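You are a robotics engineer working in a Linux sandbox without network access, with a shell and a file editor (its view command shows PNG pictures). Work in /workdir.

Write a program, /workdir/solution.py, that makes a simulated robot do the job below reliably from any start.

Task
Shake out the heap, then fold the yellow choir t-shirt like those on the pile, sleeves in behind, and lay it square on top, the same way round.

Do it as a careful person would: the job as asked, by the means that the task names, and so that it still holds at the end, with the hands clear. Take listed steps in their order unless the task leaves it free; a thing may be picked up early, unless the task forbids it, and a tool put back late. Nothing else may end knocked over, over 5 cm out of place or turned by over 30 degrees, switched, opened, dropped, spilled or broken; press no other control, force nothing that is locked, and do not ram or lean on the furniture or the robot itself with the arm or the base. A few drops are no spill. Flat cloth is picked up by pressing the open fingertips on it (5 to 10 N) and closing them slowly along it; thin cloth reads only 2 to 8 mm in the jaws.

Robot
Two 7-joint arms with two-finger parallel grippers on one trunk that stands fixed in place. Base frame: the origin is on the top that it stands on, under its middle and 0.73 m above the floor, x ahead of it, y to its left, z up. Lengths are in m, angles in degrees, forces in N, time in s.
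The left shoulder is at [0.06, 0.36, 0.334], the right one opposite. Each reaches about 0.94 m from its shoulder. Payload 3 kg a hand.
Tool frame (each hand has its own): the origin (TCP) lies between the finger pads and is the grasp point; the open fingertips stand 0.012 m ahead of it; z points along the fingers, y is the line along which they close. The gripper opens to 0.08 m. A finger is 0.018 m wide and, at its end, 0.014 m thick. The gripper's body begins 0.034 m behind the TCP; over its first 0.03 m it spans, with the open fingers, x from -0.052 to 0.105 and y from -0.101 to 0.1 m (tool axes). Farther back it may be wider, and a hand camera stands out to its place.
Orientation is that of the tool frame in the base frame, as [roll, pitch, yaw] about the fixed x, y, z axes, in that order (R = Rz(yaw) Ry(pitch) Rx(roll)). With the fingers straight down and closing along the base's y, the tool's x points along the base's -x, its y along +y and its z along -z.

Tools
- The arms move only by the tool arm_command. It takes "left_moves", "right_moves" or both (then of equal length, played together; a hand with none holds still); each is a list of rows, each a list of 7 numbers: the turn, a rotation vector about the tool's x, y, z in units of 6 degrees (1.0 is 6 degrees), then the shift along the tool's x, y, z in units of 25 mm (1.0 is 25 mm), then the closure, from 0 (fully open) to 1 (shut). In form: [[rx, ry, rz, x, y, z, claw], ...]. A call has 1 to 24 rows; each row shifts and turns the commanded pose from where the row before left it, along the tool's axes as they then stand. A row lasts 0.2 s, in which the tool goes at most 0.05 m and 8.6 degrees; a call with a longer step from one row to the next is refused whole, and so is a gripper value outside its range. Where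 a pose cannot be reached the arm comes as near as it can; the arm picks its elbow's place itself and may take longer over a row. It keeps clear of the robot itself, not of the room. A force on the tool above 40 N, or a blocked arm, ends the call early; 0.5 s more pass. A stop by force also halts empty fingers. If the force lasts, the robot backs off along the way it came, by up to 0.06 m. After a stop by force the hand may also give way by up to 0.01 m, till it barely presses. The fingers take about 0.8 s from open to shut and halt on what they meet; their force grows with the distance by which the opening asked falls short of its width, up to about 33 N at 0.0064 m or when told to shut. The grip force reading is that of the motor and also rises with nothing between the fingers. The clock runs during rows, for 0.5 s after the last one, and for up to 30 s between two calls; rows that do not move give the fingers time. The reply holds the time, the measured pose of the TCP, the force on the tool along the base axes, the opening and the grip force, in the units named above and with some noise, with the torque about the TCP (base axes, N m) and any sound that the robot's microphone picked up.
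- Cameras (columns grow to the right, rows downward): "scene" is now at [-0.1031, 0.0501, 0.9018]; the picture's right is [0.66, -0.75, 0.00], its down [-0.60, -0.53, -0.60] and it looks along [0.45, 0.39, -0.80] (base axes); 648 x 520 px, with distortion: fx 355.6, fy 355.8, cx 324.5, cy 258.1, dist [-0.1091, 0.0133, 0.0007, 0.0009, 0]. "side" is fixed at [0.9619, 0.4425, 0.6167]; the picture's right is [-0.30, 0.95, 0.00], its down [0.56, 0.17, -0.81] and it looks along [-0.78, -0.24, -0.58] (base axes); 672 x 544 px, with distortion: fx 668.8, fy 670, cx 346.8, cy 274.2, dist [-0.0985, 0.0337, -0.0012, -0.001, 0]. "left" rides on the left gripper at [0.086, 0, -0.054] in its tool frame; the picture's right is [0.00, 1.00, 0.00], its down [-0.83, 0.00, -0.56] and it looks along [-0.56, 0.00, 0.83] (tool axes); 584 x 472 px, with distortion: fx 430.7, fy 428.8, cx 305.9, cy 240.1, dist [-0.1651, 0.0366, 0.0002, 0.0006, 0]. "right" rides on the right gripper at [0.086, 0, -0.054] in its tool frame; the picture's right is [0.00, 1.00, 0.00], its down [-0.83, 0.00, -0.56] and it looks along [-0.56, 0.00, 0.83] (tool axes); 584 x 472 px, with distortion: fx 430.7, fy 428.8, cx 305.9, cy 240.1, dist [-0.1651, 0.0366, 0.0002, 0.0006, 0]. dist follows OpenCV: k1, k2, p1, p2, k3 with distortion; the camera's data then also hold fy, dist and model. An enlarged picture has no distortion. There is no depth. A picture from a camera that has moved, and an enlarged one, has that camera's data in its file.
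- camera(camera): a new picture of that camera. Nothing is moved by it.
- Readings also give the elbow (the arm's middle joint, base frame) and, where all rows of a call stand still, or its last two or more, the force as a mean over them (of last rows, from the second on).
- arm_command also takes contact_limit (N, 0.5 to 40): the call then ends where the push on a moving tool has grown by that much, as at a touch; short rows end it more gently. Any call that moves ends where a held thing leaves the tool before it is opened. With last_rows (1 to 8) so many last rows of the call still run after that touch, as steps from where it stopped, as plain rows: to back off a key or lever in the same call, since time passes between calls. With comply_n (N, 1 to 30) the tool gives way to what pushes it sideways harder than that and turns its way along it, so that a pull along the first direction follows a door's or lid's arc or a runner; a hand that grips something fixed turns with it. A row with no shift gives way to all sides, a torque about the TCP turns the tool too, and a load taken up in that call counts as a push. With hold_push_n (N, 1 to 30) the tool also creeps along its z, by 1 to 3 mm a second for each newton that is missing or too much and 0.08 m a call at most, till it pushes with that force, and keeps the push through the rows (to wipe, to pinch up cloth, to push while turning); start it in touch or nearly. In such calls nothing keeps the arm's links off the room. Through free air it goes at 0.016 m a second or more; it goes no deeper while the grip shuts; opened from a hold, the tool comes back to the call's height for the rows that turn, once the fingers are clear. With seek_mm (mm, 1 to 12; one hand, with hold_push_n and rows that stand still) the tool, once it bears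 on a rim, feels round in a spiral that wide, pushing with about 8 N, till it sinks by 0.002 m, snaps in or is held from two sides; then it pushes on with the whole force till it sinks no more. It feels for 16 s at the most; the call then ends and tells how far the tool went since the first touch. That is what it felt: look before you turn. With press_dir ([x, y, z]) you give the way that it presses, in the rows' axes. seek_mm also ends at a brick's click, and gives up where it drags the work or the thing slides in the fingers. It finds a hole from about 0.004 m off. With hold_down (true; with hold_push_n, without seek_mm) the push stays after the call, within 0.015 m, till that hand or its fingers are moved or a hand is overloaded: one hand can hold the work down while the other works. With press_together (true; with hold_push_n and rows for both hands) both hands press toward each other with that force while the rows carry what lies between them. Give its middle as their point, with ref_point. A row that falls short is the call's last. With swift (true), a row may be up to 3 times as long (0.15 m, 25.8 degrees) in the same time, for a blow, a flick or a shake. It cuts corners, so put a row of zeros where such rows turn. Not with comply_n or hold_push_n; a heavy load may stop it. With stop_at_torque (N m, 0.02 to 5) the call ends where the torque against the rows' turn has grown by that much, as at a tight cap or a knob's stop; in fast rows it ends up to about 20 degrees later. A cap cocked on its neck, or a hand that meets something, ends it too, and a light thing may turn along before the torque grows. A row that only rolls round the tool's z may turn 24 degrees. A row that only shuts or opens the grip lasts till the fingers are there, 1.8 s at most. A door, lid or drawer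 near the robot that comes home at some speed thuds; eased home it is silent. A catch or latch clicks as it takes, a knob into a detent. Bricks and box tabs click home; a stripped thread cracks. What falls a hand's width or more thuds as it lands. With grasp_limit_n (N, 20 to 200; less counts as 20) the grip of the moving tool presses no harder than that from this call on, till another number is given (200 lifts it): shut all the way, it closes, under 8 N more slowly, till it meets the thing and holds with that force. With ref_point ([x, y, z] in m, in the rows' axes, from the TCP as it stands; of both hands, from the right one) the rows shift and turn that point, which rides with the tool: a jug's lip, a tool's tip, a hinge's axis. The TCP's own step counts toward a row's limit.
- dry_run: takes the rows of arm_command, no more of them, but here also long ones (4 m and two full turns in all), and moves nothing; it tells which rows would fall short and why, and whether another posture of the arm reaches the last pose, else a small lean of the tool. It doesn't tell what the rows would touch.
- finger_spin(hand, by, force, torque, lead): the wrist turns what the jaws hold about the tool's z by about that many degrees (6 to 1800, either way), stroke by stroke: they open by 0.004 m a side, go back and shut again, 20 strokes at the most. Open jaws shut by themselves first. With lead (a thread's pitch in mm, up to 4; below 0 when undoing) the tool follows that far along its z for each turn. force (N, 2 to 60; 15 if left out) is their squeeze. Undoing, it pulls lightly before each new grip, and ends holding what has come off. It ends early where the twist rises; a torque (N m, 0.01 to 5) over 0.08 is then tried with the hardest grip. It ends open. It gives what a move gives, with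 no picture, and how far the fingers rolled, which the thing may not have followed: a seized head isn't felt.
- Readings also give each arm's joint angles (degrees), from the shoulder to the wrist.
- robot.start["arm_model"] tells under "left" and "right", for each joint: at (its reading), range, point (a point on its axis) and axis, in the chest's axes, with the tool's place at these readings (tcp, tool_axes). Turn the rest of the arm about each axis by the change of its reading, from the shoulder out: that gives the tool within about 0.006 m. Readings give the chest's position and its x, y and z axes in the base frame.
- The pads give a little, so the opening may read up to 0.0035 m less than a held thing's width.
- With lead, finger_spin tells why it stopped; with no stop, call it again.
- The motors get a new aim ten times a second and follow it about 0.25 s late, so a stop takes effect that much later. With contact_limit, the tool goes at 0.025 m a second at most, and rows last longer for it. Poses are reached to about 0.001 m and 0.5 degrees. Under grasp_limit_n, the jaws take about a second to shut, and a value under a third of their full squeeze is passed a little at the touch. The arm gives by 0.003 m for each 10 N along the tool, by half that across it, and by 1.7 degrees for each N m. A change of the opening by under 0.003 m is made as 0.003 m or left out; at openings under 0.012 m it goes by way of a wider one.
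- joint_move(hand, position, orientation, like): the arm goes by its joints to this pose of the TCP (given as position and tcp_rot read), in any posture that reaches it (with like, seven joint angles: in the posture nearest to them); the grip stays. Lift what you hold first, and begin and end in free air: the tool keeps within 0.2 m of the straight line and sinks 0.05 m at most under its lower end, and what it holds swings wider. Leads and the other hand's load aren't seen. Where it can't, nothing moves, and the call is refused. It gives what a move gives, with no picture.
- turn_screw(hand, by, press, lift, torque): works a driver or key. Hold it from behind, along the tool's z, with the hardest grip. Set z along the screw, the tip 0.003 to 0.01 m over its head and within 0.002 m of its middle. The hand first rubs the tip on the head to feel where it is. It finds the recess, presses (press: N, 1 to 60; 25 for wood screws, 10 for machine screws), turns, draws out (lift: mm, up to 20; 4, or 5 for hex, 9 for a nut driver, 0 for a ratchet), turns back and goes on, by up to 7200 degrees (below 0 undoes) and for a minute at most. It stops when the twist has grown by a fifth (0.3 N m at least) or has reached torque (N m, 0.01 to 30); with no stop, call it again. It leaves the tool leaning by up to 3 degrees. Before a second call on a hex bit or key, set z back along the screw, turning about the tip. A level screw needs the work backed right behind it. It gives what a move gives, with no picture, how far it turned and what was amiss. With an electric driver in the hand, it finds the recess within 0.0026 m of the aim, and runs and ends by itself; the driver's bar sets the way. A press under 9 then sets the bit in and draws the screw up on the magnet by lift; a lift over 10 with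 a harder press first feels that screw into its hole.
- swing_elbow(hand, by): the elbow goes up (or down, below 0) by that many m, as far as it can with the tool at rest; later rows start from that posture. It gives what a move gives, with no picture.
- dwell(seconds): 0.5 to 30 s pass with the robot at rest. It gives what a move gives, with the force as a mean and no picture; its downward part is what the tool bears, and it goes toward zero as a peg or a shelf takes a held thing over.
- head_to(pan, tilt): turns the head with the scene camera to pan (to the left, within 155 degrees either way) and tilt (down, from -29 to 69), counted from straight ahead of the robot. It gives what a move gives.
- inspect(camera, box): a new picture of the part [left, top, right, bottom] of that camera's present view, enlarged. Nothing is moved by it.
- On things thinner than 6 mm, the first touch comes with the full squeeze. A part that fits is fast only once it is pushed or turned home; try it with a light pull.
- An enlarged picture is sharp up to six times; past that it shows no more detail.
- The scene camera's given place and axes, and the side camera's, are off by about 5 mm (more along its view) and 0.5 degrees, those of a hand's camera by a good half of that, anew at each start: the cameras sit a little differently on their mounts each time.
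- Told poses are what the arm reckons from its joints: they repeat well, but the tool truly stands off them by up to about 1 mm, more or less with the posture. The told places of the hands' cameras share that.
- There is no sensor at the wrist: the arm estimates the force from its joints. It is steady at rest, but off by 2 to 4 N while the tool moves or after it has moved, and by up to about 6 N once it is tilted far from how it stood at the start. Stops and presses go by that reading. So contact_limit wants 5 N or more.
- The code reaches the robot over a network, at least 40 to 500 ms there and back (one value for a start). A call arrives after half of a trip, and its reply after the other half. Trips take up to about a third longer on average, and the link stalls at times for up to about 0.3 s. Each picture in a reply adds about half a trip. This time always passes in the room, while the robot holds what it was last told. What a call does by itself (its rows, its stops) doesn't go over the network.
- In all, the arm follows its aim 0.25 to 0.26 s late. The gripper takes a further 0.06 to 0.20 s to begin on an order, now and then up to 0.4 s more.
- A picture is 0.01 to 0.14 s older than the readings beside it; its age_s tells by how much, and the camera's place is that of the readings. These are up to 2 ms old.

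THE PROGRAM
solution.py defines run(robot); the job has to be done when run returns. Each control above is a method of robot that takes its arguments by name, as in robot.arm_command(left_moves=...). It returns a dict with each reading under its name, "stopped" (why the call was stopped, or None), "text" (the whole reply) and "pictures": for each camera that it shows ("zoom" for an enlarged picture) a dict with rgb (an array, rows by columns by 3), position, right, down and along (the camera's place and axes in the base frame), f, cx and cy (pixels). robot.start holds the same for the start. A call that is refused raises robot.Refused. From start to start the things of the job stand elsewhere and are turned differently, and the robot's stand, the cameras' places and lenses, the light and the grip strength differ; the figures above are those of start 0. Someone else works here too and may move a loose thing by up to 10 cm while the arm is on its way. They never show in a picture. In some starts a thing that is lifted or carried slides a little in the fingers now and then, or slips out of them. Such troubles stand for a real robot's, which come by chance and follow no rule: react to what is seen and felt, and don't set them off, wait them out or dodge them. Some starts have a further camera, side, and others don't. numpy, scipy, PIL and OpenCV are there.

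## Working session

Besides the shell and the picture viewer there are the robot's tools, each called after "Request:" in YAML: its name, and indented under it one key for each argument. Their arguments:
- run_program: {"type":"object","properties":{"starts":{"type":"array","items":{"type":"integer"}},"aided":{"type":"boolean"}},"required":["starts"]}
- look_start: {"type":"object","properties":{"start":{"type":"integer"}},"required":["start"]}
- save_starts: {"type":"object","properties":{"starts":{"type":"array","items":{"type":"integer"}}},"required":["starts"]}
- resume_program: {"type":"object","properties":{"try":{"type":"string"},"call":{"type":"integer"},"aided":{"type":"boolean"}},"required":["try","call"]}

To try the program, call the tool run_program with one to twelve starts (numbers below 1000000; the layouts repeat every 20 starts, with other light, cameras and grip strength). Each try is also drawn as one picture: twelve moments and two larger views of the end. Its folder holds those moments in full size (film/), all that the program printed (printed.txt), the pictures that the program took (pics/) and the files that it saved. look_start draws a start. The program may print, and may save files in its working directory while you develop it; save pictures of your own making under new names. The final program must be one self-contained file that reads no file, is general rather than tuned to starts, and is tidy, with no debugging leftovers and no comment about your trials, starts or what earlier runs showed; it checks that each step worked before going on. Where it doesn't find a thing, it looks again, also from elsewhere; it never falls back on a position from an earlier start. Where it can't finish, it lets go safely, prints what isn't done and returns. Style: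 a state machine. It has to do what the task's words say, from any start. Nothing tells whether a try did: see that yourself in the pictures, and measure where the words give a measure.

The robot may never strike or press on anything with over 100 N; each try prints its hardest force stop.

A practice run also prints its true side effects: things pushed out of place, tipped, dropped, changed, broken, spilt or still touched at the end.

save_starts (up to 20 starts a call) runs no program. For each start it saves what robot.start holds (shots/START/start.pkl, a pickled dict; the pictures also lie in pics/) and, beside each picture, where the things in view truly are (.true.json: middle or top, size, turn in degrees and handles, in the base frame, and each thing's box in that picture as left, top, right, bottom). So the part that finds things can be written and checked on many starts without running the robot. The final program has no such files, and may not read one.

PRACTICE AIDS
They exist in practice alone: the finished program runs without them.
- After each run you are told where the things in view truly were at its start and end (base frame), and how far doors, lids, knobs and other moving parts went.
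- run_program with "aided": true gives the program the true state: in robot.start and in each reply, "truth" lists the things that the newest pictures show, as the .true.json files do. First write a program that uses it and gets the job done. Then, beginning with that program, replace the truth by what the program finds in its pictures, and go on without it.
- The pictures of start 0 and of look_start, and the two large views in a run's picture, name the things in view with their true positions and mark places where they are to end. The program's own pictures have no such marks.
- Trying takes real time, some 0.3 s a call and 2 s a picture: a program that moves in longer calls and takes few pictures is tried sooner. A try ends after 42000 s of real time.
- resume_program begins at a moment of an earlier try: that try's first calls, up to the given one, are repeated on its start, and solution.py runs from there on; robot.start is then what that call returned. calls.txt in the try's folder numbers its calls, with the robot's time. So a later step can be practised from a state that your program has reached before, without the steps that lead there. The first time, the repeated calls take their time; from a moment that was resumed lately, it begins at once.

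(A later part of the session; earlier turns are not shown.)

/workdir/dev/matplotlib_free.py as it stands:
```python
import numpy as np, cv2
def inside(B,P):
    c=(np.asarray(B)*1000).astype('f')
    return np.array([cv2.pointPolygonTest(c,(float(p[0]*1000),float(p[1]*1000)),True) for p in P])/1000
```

```bash
cd /workdir; sed -n 560,730p dev/sol.py; cat dev/wrap.py dev/res.py dev/extra.py dev/build.sh dev/free.py
```

```text
    def look(self, height=0.003):
        """Views the work area; tells whether the shirt is in it."""
        self.turn_head(*WORK_HEAD)
        picture = self.robot.inspect(camera="scene", box=WORK_BOX)["pictures"]["zoom"]
        self.view = View(picture, WORK_AREA, height, self.shift)
        columns = self.view.bare.any(0)
        ends = self.view.points[-1 - self.view.bare[::-1].argmax(0), 0, 0][columns]
        if len(ends) > 100:
            self.table_edge = float(np.percentile(ends, 80))
        self.view.bare |= (self.view.points[..., 0] > self.table_edge - 0.006) & ~self.view.cloth
        self.view.leave_out(self.pile, (0.018, 0.04))
        return self.view.keep_largest()

    def search_views(self):
        """Pictures of the whole table from ever other places."""
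        for pan, place in ((40, (0.42, 0.62)), (40, (0.52, 0.0)), (0, (0.44, 0.3)), (-40, None)):
            if place:
                self.arms.transfer(LEFT, to(place, 0.33, yaw=-45, lean=(0, 0)))
            self.turn_head(pan, 54)
            yield self.picture("scene")

    def close_up(self, hand, place, half, height=0.003):
        return View(self.picture(hand), (place - half, place + half), height)

    def look_at_pile(self, height):
        """Views the pile from above with the left hand's camera."""
        over = self.pile.origin + (0.04, -0.05)
        self.arms.transfer(LEFT, to(over, 0.30, yaw=-90, lean=(0, -28)))
        return self.close_up(LEFT, self.pile.origin, 0.26, height)

    def flat_frame(self):
        """Where the shirt is laid out: between the robot, the pile and the table's edge."""
        corners = self.pile.at(PILE_HALF * [(-1, -1), (-1, 1)])
        top = min(0.03, corners[:, 1].min() - 0.045)
        return Frame((self.table_edge - 0.212 - 0.21 * top, top), -78)

    def on_table(self, place, inward):
        """The place, moved inward until it is clear of the table's edge."""
        over = place[0] - (self.table_edge - 0.018)
        return place + inward * max(over, 0) / max(-inward[0], 0.5)

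    # ---- pinching

    def pinch(self, **pinches):
        """Takes up flat cloth with one hand or both; a hand that misses tries again wider."""
        arms = self.arms
        arms.move(SWIFT, **{hand: [to(p.place, max(arms.point(hand)[2], HOVER_Z) * 0.3 + 0.7 * HOVER_Z,
                                      yaw=p.yaw, lean=p.lean, gap=p.gap), to(p.place, HOVER_Z)]
                            for hand, p in pinches.items()})
        for hand, p in pinches.items():
            arms.untwist(hand, p.twist)
        pinches = self.aimed(pinches)
        for _ in range(3):
            with suppress(Overload):
                self.press_and_close(pinches)
                arms.holding |= {hand for hand, p in pinches.items()
                                 if arms.gap(hand) > (p.layers - 0.6) * LAYER}
            pinches = {hand: p._replace(place=p.place + 0.006 * p.inward,
                                        gap=min(p.gap + 0.014, 0.07))
                       for hand, p in pinches.items() if hand not in arms.holding}
            if not pinches:
                return
            arms.move(**{hand: [to(arms.point(hand), 0.03), to(gap=p.gap), to(p.place, 0.04)]
                         for hand, p in pinches.items()})
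        raise Trouble("the fingers found no hold")

    def aimed(self, pinches):
        """The pinches, checked by what the hands' cameras see; those at a corner are corrected."""
        aimed = {}
        for hand, p in pinches.items():
            close_up = self.close_up(hand, p.place, 0.064, self.view.height)
            close_up.forget(close_up.points[..., 0] > self.table_edge - 0.008)
            free = p.corner and p.place[0] < self.table_edge - 0.03
            shift, agreement = self.view.offset_to(close_up, 0.034 if free else 0.004)
            if agreement < 0.75:
                raise Trouble("the shirt is no longer where it was seen")
            if free:
                self.errors.append(self.view.shift + shift)
                self.shift = np.median(self.errors, 0)
            aimed[hand] = p._replace(place=p.place + shift * free)
        return aimed

    def press_and_close(self, pinches):
        ways = {}
        for hand, p in pinches.items():
            lean = levelled(hand, p.place, p.yaw, p.lean)
            tilt = norm(lean + bow(hand, np.r_[p.place, 0]))
            z = TOUCH_Z + 0.007 * np.sin(np.radians(tilt)) + 0.001 * (p.layers - 1)
            ways[hand] = [to(p.place, 0.036, gap=p.gap, lean=lean), to(p.place, z + 0.004),
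                          to(p.place, z)]
        self.arms.move(**ways)
        rows = int(np.ceil(max(p.gap for p in pinches.values()) / 0.009))
        shares = np.r_[1, 1, np.linspace(1, 0, rows + 1), 0, 0]
        self.arms.jiggle({hand: p.gap * shares for hand, p in pinches.items()}, hold_push_n=7)

    # ---- states

    def survey(self):
        """Finds the pile and which way round it lies."""
        for picture in self.first_views():
            view = View(picture, WHOLE_TABLE, PILE_TOP - 0.006)
            fits = [find_pile(view, view.points[piece].mean(0), 0, 180, 0.06)
                    for piece in pieces(view.cloth, 0.015)[:2]]
            pile, seen = max(fits, key=lambda fit: fit[1], default=(None, 0))
            notes = print_place(view, pile, PILE_HALF) if seen > 0.55 else None
            if notes is not None:
                self.pile = pile if notes[1] > 0 else Frame(pile.origin, pile.angle + 180)
                self.view = View(picture, WHOLE_TABLE, 0.03)
                self.view.leave_out(self.pile, (0.025, 0.025))
                return self.take_heap if self.view.keep_largest() else self.search
        print("Not done: no pile of folded shirts was found.")
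        return None

    def first_views(self):
        if "scene" in self.robot.start["pictures"]:
            yield self.robot.start["pictures"]["scene"]
        self.arms.park([RIGHT, LEFT])
        yield from self.search_views()

    def search(self):
        """Looks all over the table for the shirt; where there is none, it lies on the pile."""
        self.arms.park()
        for picture in self.search_views():
            self.view = View(picture, WHOLE_TABLE, 0.02)
            self.view.leave_out(self.pile, (0.025, 0.025))
            if self.view.keep_largest():
                return self.take_heap
        return self.check

    def take_heap(self):
        """The left hand takes the heap by its top, or a flat heap by what it feels."""
        arms = self.arms
        place = self.view.points[self.view.cloth].mean(0)
        arms.park([RIGHT])
        self.turn_head(*WORK_HEAD)
        for _ in range(3):
            yaw = wrapped(heading(place - SHOULDER_OF[LEFT]) - 60)
            arms.move(SWIFT, left=[to(place, 0.21, yaw=yaw, gap=0.056,
                                      lean=25 * Frame((0, 0), yaw).along)])
            view = self.close_up(LEFT, place, 0.24, 0.03)
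            view.leave_out(self.pile, (0.025, 0.025))
            if not view.keep_largest():
                return self.search
            depth = cv2.distanceTransform(view.cloth.astype(np.uint8), cv2.DIST_L2, 3)
            place, earlier = view.points[np.unravel_index(depth.argmax(), depth.shape)], place
            if norm(place - earlier) < 0.06:
                break
        arms.move(BRISK, left=[to(place, 0.12, lean=levelled(LEFT, place, yaw))])
        for z in (0.056, TOUCH_Z) if view.area < 0.04 else (TOUCH_Z,):
            if self.grab(place, z):
                arms.move(BRISK, left=[to(place, 0.36)])
                return self.hang
        raise Trouble("the heap was missed")

    def grab(self, place, z):
        """Sinks the open left hand to a height, or till it meets something, and shuts it."""
        arms = self.arms
        arms.move(left=[to(place, max(z, 0.056), gap=0.056)])
        if z < 0.056:
            arms.move(left=[to(place, z - 0.005)], contact_limit=8)
        arms.jiggle({LEFT: np.r_[np.linspace(0.045, 0, 5), 0]})
        arms.move(left=[to(place, arms.point(LEFT)[2] + 0.04)])
        if arms.gap(LEFT) > 0.4 * LAYER:
            arms.holding.add(LEFT)
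        return LEFT in arms.holding

    def hang(self):
        """Shakes the shirt from one hand and draws it onto the table, its lowest corner trailing."""
        arms = self.arms
        hand, = arms.holding


# ================================================================ development wrapper
import time as _time, pickle as _pickle
_Q, _LOG, _VIEWS, _T0 = [], [], [], _time.time()
def _fmt(v):
    if isinstance(v, (np.ndarray, np.floating, float)): return str(np.round(v, 3).tolist())
    return str(v)
def log(*a):
    _LOG.append(" ".join(map(_fmt, a))); open("log.txt", "w").write("\n".join(_LOG) + "\n")
class Proxy:
    def __init__(s, r): s.r, s.start, s.Refused, s.n, s.t, s.truth = r, r.start, r.Refused, 0, r.start["time_s"], None
    def __getattr__(s, name):
        def call(**k):
            rep = getattr(s.r, name)(**k); s.n += 1; s.t = rep.get("time_s", s.t)
            T = rep.get("truth") or []; T = T if isinstance(T, list) else T["things"]
            T = [t for t in T if t["name"].startswith("yellow")]
            if name in ("camera", "inspect"): s.truth = T[0] if T else None
            _Q.append((s.n, name, k, {a: b for a, b in rep.items() if a not in ("pictures", "truth")})); _pickle.dump(_Q, open("calls.pkl", "wb"))
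            if name in ("arm_command", "joint_move", "swing_elbow"):
                hs = [h for h in HANDS if h + "_moves" in k or k.get("hand") == h]
                odd = [l[:170] for l in rep["text"].split("\n") if any(w in l for w in ("reach", "stopped", "leant", "thud", "touch", "slid"))]
                log(f"  #{s.n} t={s.t:.1f} r={_time.time()-_T0:.0f}", name[0], *[f"| {h[0]}{len(k.get(h+'_moves',''))} {np.round(rep[h+'_position'],3).tolist()} F{rep[h+'_contact_force']} g{rep[h+'_finger_gap']*1000:.1f} e{rep[h+'_elbow'][0]:.2f},{rep[h+'_elbow'][1]:.2f} q3={rep[h+'_joint angles'][2]:.0f}" for h in hs], *odd)
            return rep
        return call
_init, _fit, _off = View.__init__, View.fit, View.offset_to
def _vinit(self, picture, area, height=0.003, shift=(0.0, 0.0)):
    _init(self, picture, area, height, shift)
    self.rec = dict(pic=picture, area=area, height=height, shift=np.array(shift), frames=[], marks=[], label=f"#{_P.n} {_P.t:.0f}s {_P.state}", truth=_P.truth, view=self)
    _VIEWS.append(self.rec)
def _vfit(self, outline, *a):
    f = _fit(self, outline, *a); self.rec["frames"].append(f.at(outline.ring)); log("    fit", f.origin, f.angle, "match", float(self.match(outline, f).mean())); return f
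def _voff(self, close, *k):
    r = _off(self, close, *k); log("    offset", r[0], "agree", r[1]); close.rec["marks"].append(close.points.mean((0, 1)) + r[0]); return r
View.__init__, View.fit, View.offset_to = _vinit, _vfit, _voff
_count = [0]
def _dump():
    while _VIEWS:
        r = _VIEWS.pop(0); v = r.pop("view"); r["masks"] = (v.cloth, v.bare, v.red); r["pic"] = dict(r["pic"]); r["pic"]["rgb"] = cv2.imencode(".jpg", r["pic"]["rgb"], [1, 96])[1]
        _pickle.dump(r, open(f"v{_count[0]:03d}.pkl", "wb")); _count[0] += 1
class DevJob(Job):
    def step(self, state):
        _P.state = state.__name__; log(f"== {state.__name__} after #{_P.n} t={_P.t:.1f} holding={sorted(self.arms.holding)}")
        if state.__name__ in STOP_AT: self.done = True; return None
        try: return state()
        except Exception as e:
            log("   TROUBLE", repr(e)); raise
        finally: _dump()
    def look(self, *a):
        r = super().look(*a); t = _P.truth
        log("    look", r, "area", float(self.view.area), "edge", self.table_edge, "shift", self.shift, *(("truth", t["own_corners"], "neck", t["neck"], "open", t["lies_open"]) if t else ())); return r
    def pinch(self, **p):
        for h, q in p.items(): log("    pinch", h, q.place, "yaw", float(q.yaw)); self.view.rec["marks"].append(q.place)
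        return super().pinch(**p)
    def hanging_length(self, top):
        r = super().hanging_length(top); t = _P.truth; log("    length", r, *((t["own_corners"],) if t else ())); return r
    def seen(self, *a, **k):
        r = super().seen(*a, **k); log("    seen", a[:4], r); return r
    def fit_shirt(self):
        super().fit_shirt(); log("    print_up", self.print_up, "red", int(self.view.red.sum()), "right at", self.shirt.local(self.arms.point(RIGHT)))
SNAP_IN, SNAP_ROWS, SNAP_CAMS, _snaps = (), 24, ("side",), [0]
_play = Arms.play
def snap(cams=None):
    for c in cams or SNAP_CAMS:
        try: rgb = _P.camera(camera=c)["pictures"][c]["rgb"]
        except _P.Refused: continue
        cv2.imwrite(f"s{_snaps[0]:03d}_{_P.n}_{_P.state}_{c}.jpg", rgb[..., ::-1]); _snaps[0] += 1
        if _P.truth: log("    truth", _P.truth["own_corners"], _P.truth["neck"])
def _splay(self, paths, **o):
    if _P.state not in SNAP_IN or not self.holding: return _play(self, paths, **o)
    n = len(next(iter(paths.values()))); k = int(np.ceil(n / np.ceil(n / SNAP_ROWS)))
    for i in range(0, n, k):
        _play(self, {h: p[i:i + k] for h, p in paths.items()}, **o); snap()
Arms.play = _splay
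STOP_AT = ()
TIME_LIMIT = 215.0
def run(robot):
    global _P
    _P = Proxy(robot); _P.state = "start"
    job = DevJob(_P); job.run(); log("END done", job.done, "t", _P.t, "real", _time.time() - _T0)
    return job
import os
def resume(robot, first, pile, shift, limit=90, **attrs):
    global _P, TIME_LIMIT
    TIME_LIMIT = limit
    _P = Proxy(robot); _P.state = "start"
    job = DevJob(_P); job.pile = Frame(pile[:2], pile[2]); job.shift = np.array(shift); job.errors = [job.shift]; job.head = WORK_HEAD; job.table_edge = 0.545
    job.__dict__.update(attrs); job.survey = getattr(job, first); job.run(); log("END done", job.done, "t", _P.t, "real", _time.time() - _T0)
SNAP_IN, SNAP_ROWS, STOP_AT = ("halve", "stack"), 7, ("recover", "take_heap", "take_hem", "take_side", "hang")
def run(robot):
    resume(robot, "assess", (0.306, 0.203, 5.0), (-0.002, -0.001), sleeves_behind=True)
#!/bin/sh
cd /workdir; cat dev/sol.py dev/wrap.py "$@" > solution.py; python3 -c "import ast;ast.parse(open('/workdir/solution.py').read())"
import sys,time,os; os.environ['OPENBLAS_NUM_THREADS']='1'; sys.path.insert(0,'/workdir/dev')
from mock import *
from vis import *
from multiprocessing import Pool
Z=np.array([0,0,1.]); HS=('left','right')
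def v3(p,z): return np.array([p[0],p[1],z],float)
def unit(v): return np.asarray(v,float)/np.linalg.norm(v)
def dn(d):
    y=unit(v3(d,0)); return np.stack([np.cross(y,-Z),y,-Z],1)
class Free(Mock):
    def __init__(s,n=0,wide=False,**k):
        super().__init__(n,ik=False,**k); s.ims=[]; s.labs=[]
        for h,y in zip(HS,(0.5,-0.7)): s.cmd[h]=[np.array([0.4,y,0.4]),dn([1,0])]; s.pose[h]=list(s.cmd[h])
        if wide: s.OB=s.OB[:2]+[box([0,0,-0.05],[2,2,0.05],rad=0.012,mu=s.OB[-1][0,3])]; f=s.support; s.support=lambda p:max(f(p),0)
    def go(s,speed=0.2,T=None,**G):
        G={h:(g if isinstance(g,list) else [g]) for h,g in G.items()}; sm={h:list(v) for h,v in s.cmd.items()}
        def follow():
            for h in sm: sm[h]=[sm[h][0]+(s.cmd[h][0]-sm[h][0])*0.22,sm[h][1]@Rot.from_rotvec(Rot.from_matrix(sm[h][1].T@s.cmd[h][1]).as_rotvec()*0.22).as_matrix()]
            s.tick(sm)
        for k in range(max(map(len,G.values()))):
            a={h:list(s.cmd[h]) for h in G}; b={}
            for h,g in G.items():
                w=g[min(k,len(g)-1)]; b[h]=(np.array(w[0],float),w[1]) if isinstance(w,tuple) else (np.array(w,float),a[h][1])
            rv={h:Rot.from_matrix(a[h][1].T@b[h][1]).as_rotvec() for h in G}
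            n=max(2,int((T or max(max(np.linalg.norm(b[h][0]-a[h][0])/speed,np.linalg.norm(rv[h])/0.7) for h in G))/0.02))
            for j in range(1,n+1):
                for h in G: s.cmd[h]=[a[h][0]+(b[h][0]-a[h][0])*j/n,a[h][1]@Rot.from_rotvec(rv[h]*j/n).as_matrix()]
                follow()
        for _ in range(20): follow()
    def pinch(s,op=0.03,**G):
        for h,(p,d) in G.items():
            s.cmd[h]=[v3(p,s.support(p)+0.013),dn(d) if np.ndim(d)==1 else d]; s.pose[h]=list(s.cmd[h]); s.gap[h]=s.want[h]=op
        s.idle(0.04)
        for k in range(1,11):
            for h in G: s.want[h]=op*(1-k/10)
            s.idle(0.06)
        s.idle(0.1); return all(s.gap[h]>0.001 for h in G)
    def drop(s,*hs):
        hs=hs or HS
        for h in hs: s.want[h]=0.035
        s.idle(0.5)
        for h in hs: s.cmd[h]=[np.array([0.4,0.9 if h=='left' else -0.9,0.6]),s.cmd[h][1]]; s.pose[h]=list(s.cmd[h])
        s.idle(0.4)
    def mat(s,u,v):
        c=s.c; d=np.linalg.norm(c.UV-[u,v],axis=1); k=np.argsort(d)[:8]; w=1/(d[k]+0.004)
        A=np.c_[c.UV[k]-[u,v],np.ones(8)]*w[:,None]; return np.linalg.lstsq(A,c.X[k,:3]*w[:,None],rcond=None)[0][2]
    def snap(s,lab='',side=None,at=None,f=850):
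        X=s.c.X[:,:3]; at=(X.max(0)+X.min(0))/2 if at is None else np.array(at)
        s.ims.append(s.view(at+(np.array([0,0,1.5]) if side is None else unit(side)*1.5),at,f=f,w=300,h=300)); s.labs.append(lab)
    def score(s):
        l=(s.c.X[:,:2]-s.pc)@s.pR[:2,:2]; lo,hi=l.min(0),l.max(0); col=(s.mat(0,0.02)[:2]-s.pc)@s.pR[:2,:2]
        return 'L%d W%d e%d,%d,%d,%d c%d h%d'%tuple(np.round(1000*np.r_[hi-lo,lo+[0.1145,0.0945],hi-[0.1145,0.0945],col[1],s.c.X[:,2].max()-0.048]))
def runall(fn,args,out='/workdir/dev/v.png'):
    t=time.time()
    with Pool(2) as p: R=p.starmap(fn,[(a,) for a in args],1)
    n=max(len(r[0]) for r in R); ims=[];labs=[]
    for i,l in R: ims+=i+[i[0]*0]*(n-len(i)); labs+=l+['']*(n-len(i))
    save(tile(ims,n,labs),out); print('took',round(time.time()-t))
```

```bash
cd /workdir; ls runs; ls runs/015_start0 runs/015_start0/film | head -80; cat dev/snaps.py dev/cloth.py | head -300
```

```text
002_start0
003_start1
003_start10
003_start12
003_start13
003_start15
003_start18
003_start19
003_start2
003_start3
003_start5
003_start6
003_start7
004_start0
004_start1
004_start2
004_start3
004_start6
004_start8
005_start0
005_start1
005_start2
005_start3
005_start6
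005_start8
006_start0
007_start1
008_start0
008_start1
008_start2
008_start3
008_start6
008_start8
009_start0
009_start10
009_start13
009_start16
009_start2
009_start5
010_start0
010_start13
010_start6
011_start0
011_start13
011_start6
012_start0
012_start10
012_start13
012_start16
012_start2
012_start5
013_start0
013_start1
013_start10
013_start3
013_start5
013_start8
014_start0
015_start0
runs/015_start0:
calls.pkl
calls.txt
film
film.png
log.txt
pics
printed.txt
s000_9_halve_side.jpg
s001_11_halve_side.jpg
s002_13_halve_side.jpg
s003_15_halve_side.jpg
s004_33_stack_side.jpg
s005_35_stack_side.jpg
s006_37_stack_side.jpg
s007_39_stack_side.jpg
s008_41_stack_side.jpg
s009_43_stack_side.jpg
solution.py
v000.pkl
v001.pkl
v002.pkl
v003.pkl
v004.pkl
v005.pkl
v006.pkl
v007.pkl

runs/015_start0/film:
00_119s.png
01_127s.png
02_136s.png
03_136s.png
04_143s.png
05_153s.png
06_167s.png
07_178s.png
08_189s.png
09_189s.png
10_199s.png
11_201s.png
import sys,glob,cv2,numpy as np,os
K={x.split('=')[0]:eval(x.split('=')[1]) for x in sys.argv[1:] if '=' in x}; F=[f for d in sys.argv[1:] if '=' not in d for f in sorted(glob.glob(d+'/s[0-9]*.jpg'))][K.get('first',0):K.get('last',99)]
cols=K.get('cols',4); w=1860//cols; T=[]
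for f in F:
    im=cv2.imread(f); b=K.get('box'); im=im[b[1]:b[3],b[0]:b[2]] if b else im; im=cv2.resize(im,(w,int(w*K.get('asp',0.8)))); cv2.putText(im,os.path.basename(f)[:-4],(3,14),0,0.5,(0,255,255)); T.append(im)
T+=[T[0]*0]*(-len(T)%cols); cv2.imwrite('/workdir/dev/v2.png',np.vstack([np.hstack(T[k:k+cols]) for k in range(0,len(T),cols)]))
import numpy as np, cv2
from jit import *
from scipy.spatial import Delaunay
from matplotlib_free import inside
L=0.443
HALF=np.array([(0.051,0.0),(0.135,0.045),(0.247,0.11),(0.203,0.194),(0.160,0.178),(0.156,L)])
def seg(a,b,h):
    n=max(1,int(round(np.linalg.norm(np.subtract(b,a))/h))); return [tuple(np.round(np.array(a)+(np.array(b)-a)*k/n,6)) for k in range(n)]
def neck(depth,h):
    n=6 if depth<0.03 else 8
    t=np.linspace(0,np.pi,n+1)[:-1]
    return [(round(-0.051*np.cos(a),6),round(depth*np.sin(a),6)) for a in t] if depth>0.03 else [(round(u,6),round(depth*(1-(u/0.051)**2),6)) for u in np.linspace(-0.051,0.051,n+1)[:-1]]
def build(h=0.02):
    UV=[];side=[];T=[];TS=[];key={}
    M=HALF*[-1,1]; ring=[*HALF,*M[::-1]]
    opened={2,5,8}
    for sd in (0,1):
        B=[];S=[]
        for k in range(len(ring)-1):
            p=seg(ring[k],ring[k+1],h); B+=p; S+=[True]+[k not in opened]*(len(p)-1)
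        p=neck(0.058 if sd==0 else 0.016,h); B+=p; S+=[True]+[False]*(len(p)-1)
        B=np.array(B); rng=np.random.default_rng(sd)
        g=np.array([((a+0.5*(b%2)+0.25*sd)*h,(b+0.45*sd)*h*0.866) for a in range(-20,20) for b in range(40)]); g+=rng.normal(size=g.shape)*h*0.07
        g=g[inside(B,g)>0.62*h]; P=np.vstack([B,g]); ids=[]
        for k,p in enumerate(P):
            sh=k<len(B) and S[k]; kk=tuple(np.round(p,5))
            if sh and kk in key: ids.append(key[kk]); continue
            if sh: key[kk]=len(UV)
            ids.append(len(UV)); UV.append(p); side.append(2 if sh else sd)
        t=Delaunay(P).simplices; t=t[inside(B,P[t].mean(1))>1e-4]
        e1,e2=P[t[:,1]]-P[t[:,0]],P[t[:,2]]-P[t[:,0]]; a=e1[:,0]*e2[:,1]-e1[:,1]*e2[:,0]
        t=np.where(((a>0)==(sd==1))[:,None],t,t[:,::-1]); t=np.array(ids)[t]; T+=list(t); TS+=[sd]*len(t)
    return np.array(UV),np.array(side),np.array(T,np.int32),np.array(TS)
INSIDE=-1; NG=32768; CELL=0.025; MC=10
@jit
def detect(X:vp,V:vp,T:ip,UV:vp,n:i,nt:i,head:ip,nxt:ip,CI:ip,CF:vp,mem:ip,old:ip,cap:i,h:f,tau:f):
    for k in range(n):
        p=X[k]*(1/CELL)
        c=(ifloor(p.x)&31)|(ifloor(p.y)&31)<<5|(ifloor(p.z)&31)<<10
        nxt[k]=head[c]
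        head[c]=k
        for j in range(MC):
            old[k*MC+j]=mem[k*MC+j]
        mem[k*MC]=0
    m=0
    for t in range(nt):
        a=T[t*3]
        b=T[t*3+1]
        c=T[t*3+2]
        A=X[a]
        e1=X[b]-A
        e2=X[c]-A
        lo=min(A,X[b],X[c])-0.009
        hi=max(A,X[b],X[c])+0.009
        N=cross(e1,e2)
        nn=1/(dot(N,N)+1e-16)
        g1=cross(e2,N)*nn
        g2=cross(N,e1)*nn
        N=N*sqrt(nn)
        l=lo*(1/CELL)
        u=hi*(1/CELL)
        for ix in range(ifloor(l.x),ifloor(u.x)+1):
            for iy in range(ifloor(l.y),ifloor(u.y)+1):
                for iz in range(ifloor(l.z),ifloor(u.z)+1):
                    q=head[(ix&31)|(iy&31)<<5|(iz&31)<<10]
                    while q>=0:
                        k=q
                        q=nxt[q]
                        if anyneg(min(X[k]-lo,hi-X[k])) or k==a or k==b or k==c: continue
                        r=X[k]-A
                        b1=dot(r,g1)
                        b2=dot(r,g2)
                        b0=1-b1-b2
                        if min(b0,b1,b2)<-0.09: continue
                        d=dot(r,N)
                        vn=dot(V[k]-V[a]*b0-V[b]*b1-V[c]*b2,N)
                        if abs(d)>h+0.0012+abs(vn)*tau*1.3: continue
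                        s=1
                        if d<0: s=-1
                        for j in range(old[k*MC]):
                            o=old[k*MC+1+j]
                            so=(o&1)*2-1
                            o=o>>1
                            if o==t:
                                if abs(d)<h*1.3: s=so
                                break
                            if abs(d)<h*0.6:
                                hit=0
                                for z in range(3):
                                    w=T[o*3+z]
                                    if w==a or w==b or w==c: hit+=1
                                if hit==2: s=so
                        if m<cap:
                            duv=UV[k]-UV[a]*b0-UV[b]*b1-UV[c]*b2
                            far=sqrt(duv.x*duv.x+duv.y*duv.y)
                            hh=h*min(1.0,0.45+far*15)
                            if far<0.012 and abs(UV[k].z+UV[a].z+UV[b].z+UV[c].z)<abs(UV[a].z+UV[b].z+UV[c].z): s=INSIDE
                            CI[m*4]=k
                            CI[m*4+1]=a
                            CI[m*4+2]=b
                            CI[m*4+3]=c
                            CF[m*2]=N*s
                            CF[m*2+1]=vec(b0,b1,b2,hh)
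                            m+=1
                            j=mem[k*MC]
                            if j<MC-1:
                                mem[k*MC+1+j]=t*2+((s+1)>>1)
                                mem[k*MC]=j+1
    for k in range(n):
        p=X[k]*(1/CELL)
        head[(ifloor(p.x)&31)|(ifloor(p.y)&31)<<5|(ifloor(p.z)&31)<<10]=-1
    return m
@jit
def advance(X:vp,V:vp,P:vp,W:fp,D:vp,Nn:vp,T:ip,E:ip,EL:fp,B:ip,BC:vp,CI:ip,CF:vp,OB:vp,OI:ip,n:i,nt:i,ne:i,nb:i,m:i,no:i,steps:i,dt:f,mu:f,drag:f,damp:f,visc:f,soft:f):
    tau=dt*steps
    for k in range(n): Nn[k]=0.0
    for t in range(nt):
        a=T[t*3]
        b=T[t*3+1]
        c=T[t*3+2]
        N=cross(X[b]-X[a],X[c]-X[a])
        if t*2>nt: N=-N
        Nn[a]+=N
        Nn[b]+=N
        Nn[c]+=N
    for e in range(ne):
        a=E[e*2]
        b=E[e*2+1]
        d=X[b]-X[a]
        r=V[b]-V[a]
        r=(d*(dot(r,d)/(dot(d,d)+1e-10)*0.15)+r*(visc*tau))
        V[a]+=r
        V[b]-=r
    q=0
    for k in range(n):
        N=Nn[k]*rsqrt(dot(Nn[k],Nn[k])+1e-18)
        vn=dot(V[k],N)
        V[k]=V[k]*(1-damp*tau)-N*(vn*min(0.5,drag*abs(vn)*tau))
        for o in range(no):
            r=X[k]-OB[o*6]
            l=abs(vec(dot(r,OB[o*6+1]),dot(r,OB[o*6+2]),dot(r,OB[o*6+3])))-OB[o*6+4]
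            if max(l.x,l.y,l.z)<OB[o*6+4].w+0.012:
                OI[q*2]=k
                OI[q*2+1]=o*6
                q+=1
    for s in range(steps):
        if (s&3)==0:
            for e in range(nb):
                a=B[e*4]
                b=B[e*4+1]
                c=B[e*4+2]
                g=B[e*4+3]
                w=BC[e]
                r=((X[b]-X[a])*w.y+(X[c]-X[a])*w.z+(X[g]-X[a])*w.w+(((V[b]-V[a])*w.y+(V[c]-V[a])*w.z+(V[g]-V[a])*w.w)*0.004))*(dt*4)
                V[a]-=r*w.x
                V[b]-=r*w.y
                V[c]-=r*w.z
                V[g]-=r*w.w
        for k in range(n):
            P[k]=X[k]
            if W[k]>0.5: X[k]+=(V[k]+vec(0,0,-9.81)*dt)*dt
            else: X[k]+=D[k]*dt
        for e in range(ne):
            a=E[e*2]
            b=E[e*2+1]
            d=X[b]-X[a]
            r=1-EL[e]/sqrt(dot(d,d)+1e-12)
            r=d*(max(r,r*soft)/(W[a]+W[b]+0.001))
            X[a]+=r*W[a]
            X[b]-=r*W[b]
        for e in range(m):
            k=CI[e*4]
            a=CI[e*4+1]
            b=CI[e*4+2]
            c=CI[e*4+3]
            w=CF[e*2+1]
            r=X[k]-X[a]*w.x-X[b]*w.y-X[c]*w.z
            N=CF[e*2]
            pen=w.w-dot(r,N)
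            if pen>0:
                pen=min(pen,0.0002)
                r=r-(P[k]-P[a]*w.x-P[b]*w.y-P[c]*w.z)
                pen=min(pen,max(0.0,0.05*dt-dot(r,N)))
                r=r-N*dot(r,N)
                r=N*pen-r*min(1.0,mu*pen*rsqrt(dot(r,r)+1e-20))
                r=r/(W[k]+W[a]*w.x*w.x+W[b]*w.y*w.y+W[c]*w.z*w.z+0.15)
                X[k]+=r*W[k]
                X[a]-=r*(W[a]*w.x)
                X[b]-=r*(W[b]*w.y)
                X[c]-=r*(W[c]*w.z)
        for e in range(q):
            k=OI[e*2]
            o=OI[e*2+1]
            if W[k]<0.5: continue
            r=X[k]-OB[o]
            l=vec(dot(r,OB[o+1]),dot(r,OB[o+2]),dot(r,OB[o+3]))
            d=l-min(max(l,-OB[o+4]),OB[o+4])
            dd=sqrt(dot(d,d))
            pen=OB[o+4].w-dd
            if pen>0 and dd>1e-6:
                N=(OB[o+1]*d.x+OB[o+2]*d.y+OB[o+3]*d.z)/dd
                pen=min(pen,0.001)
                r=X[k]-P[k]-OB[o+5]*dt
                pen=min(pen,max(0.0,0.1*dt-dot(r,N)))
                r=r-N*dot(r,N)
                X[k]+=N*pen-r*min(1.0,OB[o].w*pen*rsqrt(dot(r,r)+1e-20))
        for k in range(n): V[k]=(X[k]-P[k])*(1/dt)
def box(c,half,R=np.eye(3),rad=0.005,mu=0.5,vel=(0,0,0)):
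    o=np.zeros((6,4),'f'); o[0]=[*c,mu]; o[1:4,:3]=R.T; o[4]=[*np.maximum(np.array(half)-rad,0),rad+0.001]; o[5,:3]=vel; return o
class Cloth:
    def __init__(s,h=0.02,bend=0.015,mu=0.6,thick=0.003,drag=2.0,damp=0.3,visc=2.0,soft=0.015,dt=0.0005):
        s.UV,s.side,s.T,s.TS=build(h); s.n=n=len(s.UV); s.mu,s.thick,s.drag,s.damp,s.visc,s.soft,s.dt=mu,thick,drag,damp,visc,soft,dt
        ed={}
        for t,(a,b,c) in enumerate(s.T):
            for p,q,r in((a,b,c),(b,c,a),(c,a,b)): ed.setdefault((min(p,q),max(p,q)),[]).append((r,s.TS[t]))
        E=np.array(list(ed)); rng=np.random.default_rng(0); s.E=np.ascontiguousarray(E[rng.permutation(len(E))],np.int32)
        s.EL=np.linalg.norm(s.UV[s.E[:,0]]-s.UV[s.E[:,1]],axis=1).astype('f')
        cr=lambda a,b:abs(a[0]*b[1]-a[1]*b[0]); cot=lambda a,b:a@b/cr(a,b)
        U=s.UV; area=sum(cr(U[b]-U[a],U[c]-U[a]) for a,b,c in s.T)/2; B=[];BC=[]
        for (a,b),v in ed.items():
            for sd in (0,1):
                w=[r for r,z in v if z==sd]
                if len(w)==2:
                    c,d=w; e0,e1,e2,e3,e4=U[b]-U[a],U[c]-U[a],U[d]-U[a],U[c]-U[b],U[d]-U[b]
                    c1,c2,c3,c4=cot(e0,e1),cot(e0,e2),cot(-e0,e3),cot(-e0,e4)
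                    k=1/((cr(e0,e1)+cr(e0,e2))/2)*9.81*bend**3/(area/n)
                    B.append((a,b,c,d)); BC.append(np.array([c3+c4,c1+c2,-c1-c3,-c2-c4])*np.sqrt(k))
        o=rng.permutation(len(B)); s.B=np.ascontiguousarray(np.array(B,np.int32)[o]); s.BC=np.ascontiguousarray(np.array(BC,'f')[o])
        z=lambda *a:np.zeros(a,'f'); s.X,s.V,s.P,s.D,s.Nn,s.UV4=[z(n,4) for _ in range(6)]; s.W=np.ones(n,'f'); s.UV4[:,:2]=s.UV; s.UV4[:,2]=np.array([1,-1,0])[s.side]
        s.head=-np.ones(NG,np.int32); s.nxt=np.zeros(n,np.int32); s.cap=20000; s.CI=np.zeros(s.cap*4,np.int32); s.CF=z(s.cap*2,4)
        s.mem=np.zeros(n*MC,np.int32); s.old=s.mem.copy(); s.OI=np.zeros(n*40,np.int32); s.m=0
        near=lambda p,sd=None:int(np.argmin(np.linalg.norm(U-p,axis=1)+(0 if sd is None else (s.side!=sd))))
        s.keys=[near([-0.156,L]),near([0.156,L]),near([0.247,0.11]),near([-0.247,0.11]),near([0,0.016],1)]
    def flat(s,origin,ang,up=True,z=0.006):
        a=np.array([np.cos(np.radians(ang)),np.sin(np.radians(ang))]); r=np.array([-a[1],a[0]])*(1 if up else -1)
        s.X[:,:2]=origin+s.UV[:,:1]*r+s.UV[:,1:]*a; s.X[:,2]=z+np.array([0.002,-0.002,0])[s.side]*(1 if up else -1); s.V[:]=0; s.mem[:]=0
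    def run(s,n8,OB):
        OB=np.ascontiguousarray(np.concatenate(OB),'f')
        for _ in range(n8):
            s.m=detect(s.X,s.V,s.T,s.UV4,s.n,len(s.T),s.head,s.nxt,s.CI,s.CF,s.mem,s.old,s.cap,s.thick,8*s.dt)
            advance(s.X,s.V,s.P,s.W,s.D,s.Nn,s.T,s.E,s.EL,s.B,s.BC,s.CI,s.CF,OB,s.OI,s.n,len(s.T),len(s.E),len(s.B),s.m,len(OB)//6,8,s.dt,s.mu,s.drag,s.damp,s.visc,s.soft)
            s.X[:,3]=0; s.V[:,3]=0
@jit
def raster(P:vp,T:ip,nt:i,w:i,h:i,Z:fp,ID:ip,Bc:vp):
    for t in range(nt):
        A=P[T[t*3]]
        B=P[T[t*3+1]]
        C=P[T[t*3+2]]
        lo=min(A,B,C)
        hi=max(A,B,C)
        if lo.z<=0: continue
        e=B-A
        g=C-A
        det=e.x*g.y-e.y*g.x
        if abs(det)<1e-9: continue
        det=1/det
        for y in range(max(0,ifloor(lo.y)+1),min(h,ifloor(hi.y)+1)):
            py=y-A.y
            for x in range(max(0,ifloor(lo.x)+1),min(w,ifloor(hi.x)+1)):
                px=x-A.x
                b1=(px*g.y-py*g.x)*det
                b2=(e.x*py-e.y*px)*det
                b0=1-b1-b2
                if min(b0,b1,b2)<-1e-5: continue
                z=A.z*b0+B.z*b1+C.z*b2
                k=y*w+x
                if z>Z[k]:
                    Z[k]=z
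                    ID[k]=t
                    Bc[k]=vec(b0*A.z/z,b1*B.z/z,b2*C.z/z,det)
def rast(uv,invz,T,w,h):
    P=np.zeros((len(uv),4),'f'); P[:,:2]=uv; P[:,2]=invz
    Z=np.zeros((h,w),'f'); ID=-np.ones((h,w),np.int32); Bc=np.zeros((h,w,4),'f'); raster(P,T,len(T),w,h,Z,ID,Bc); return Z,ID,Bc
```

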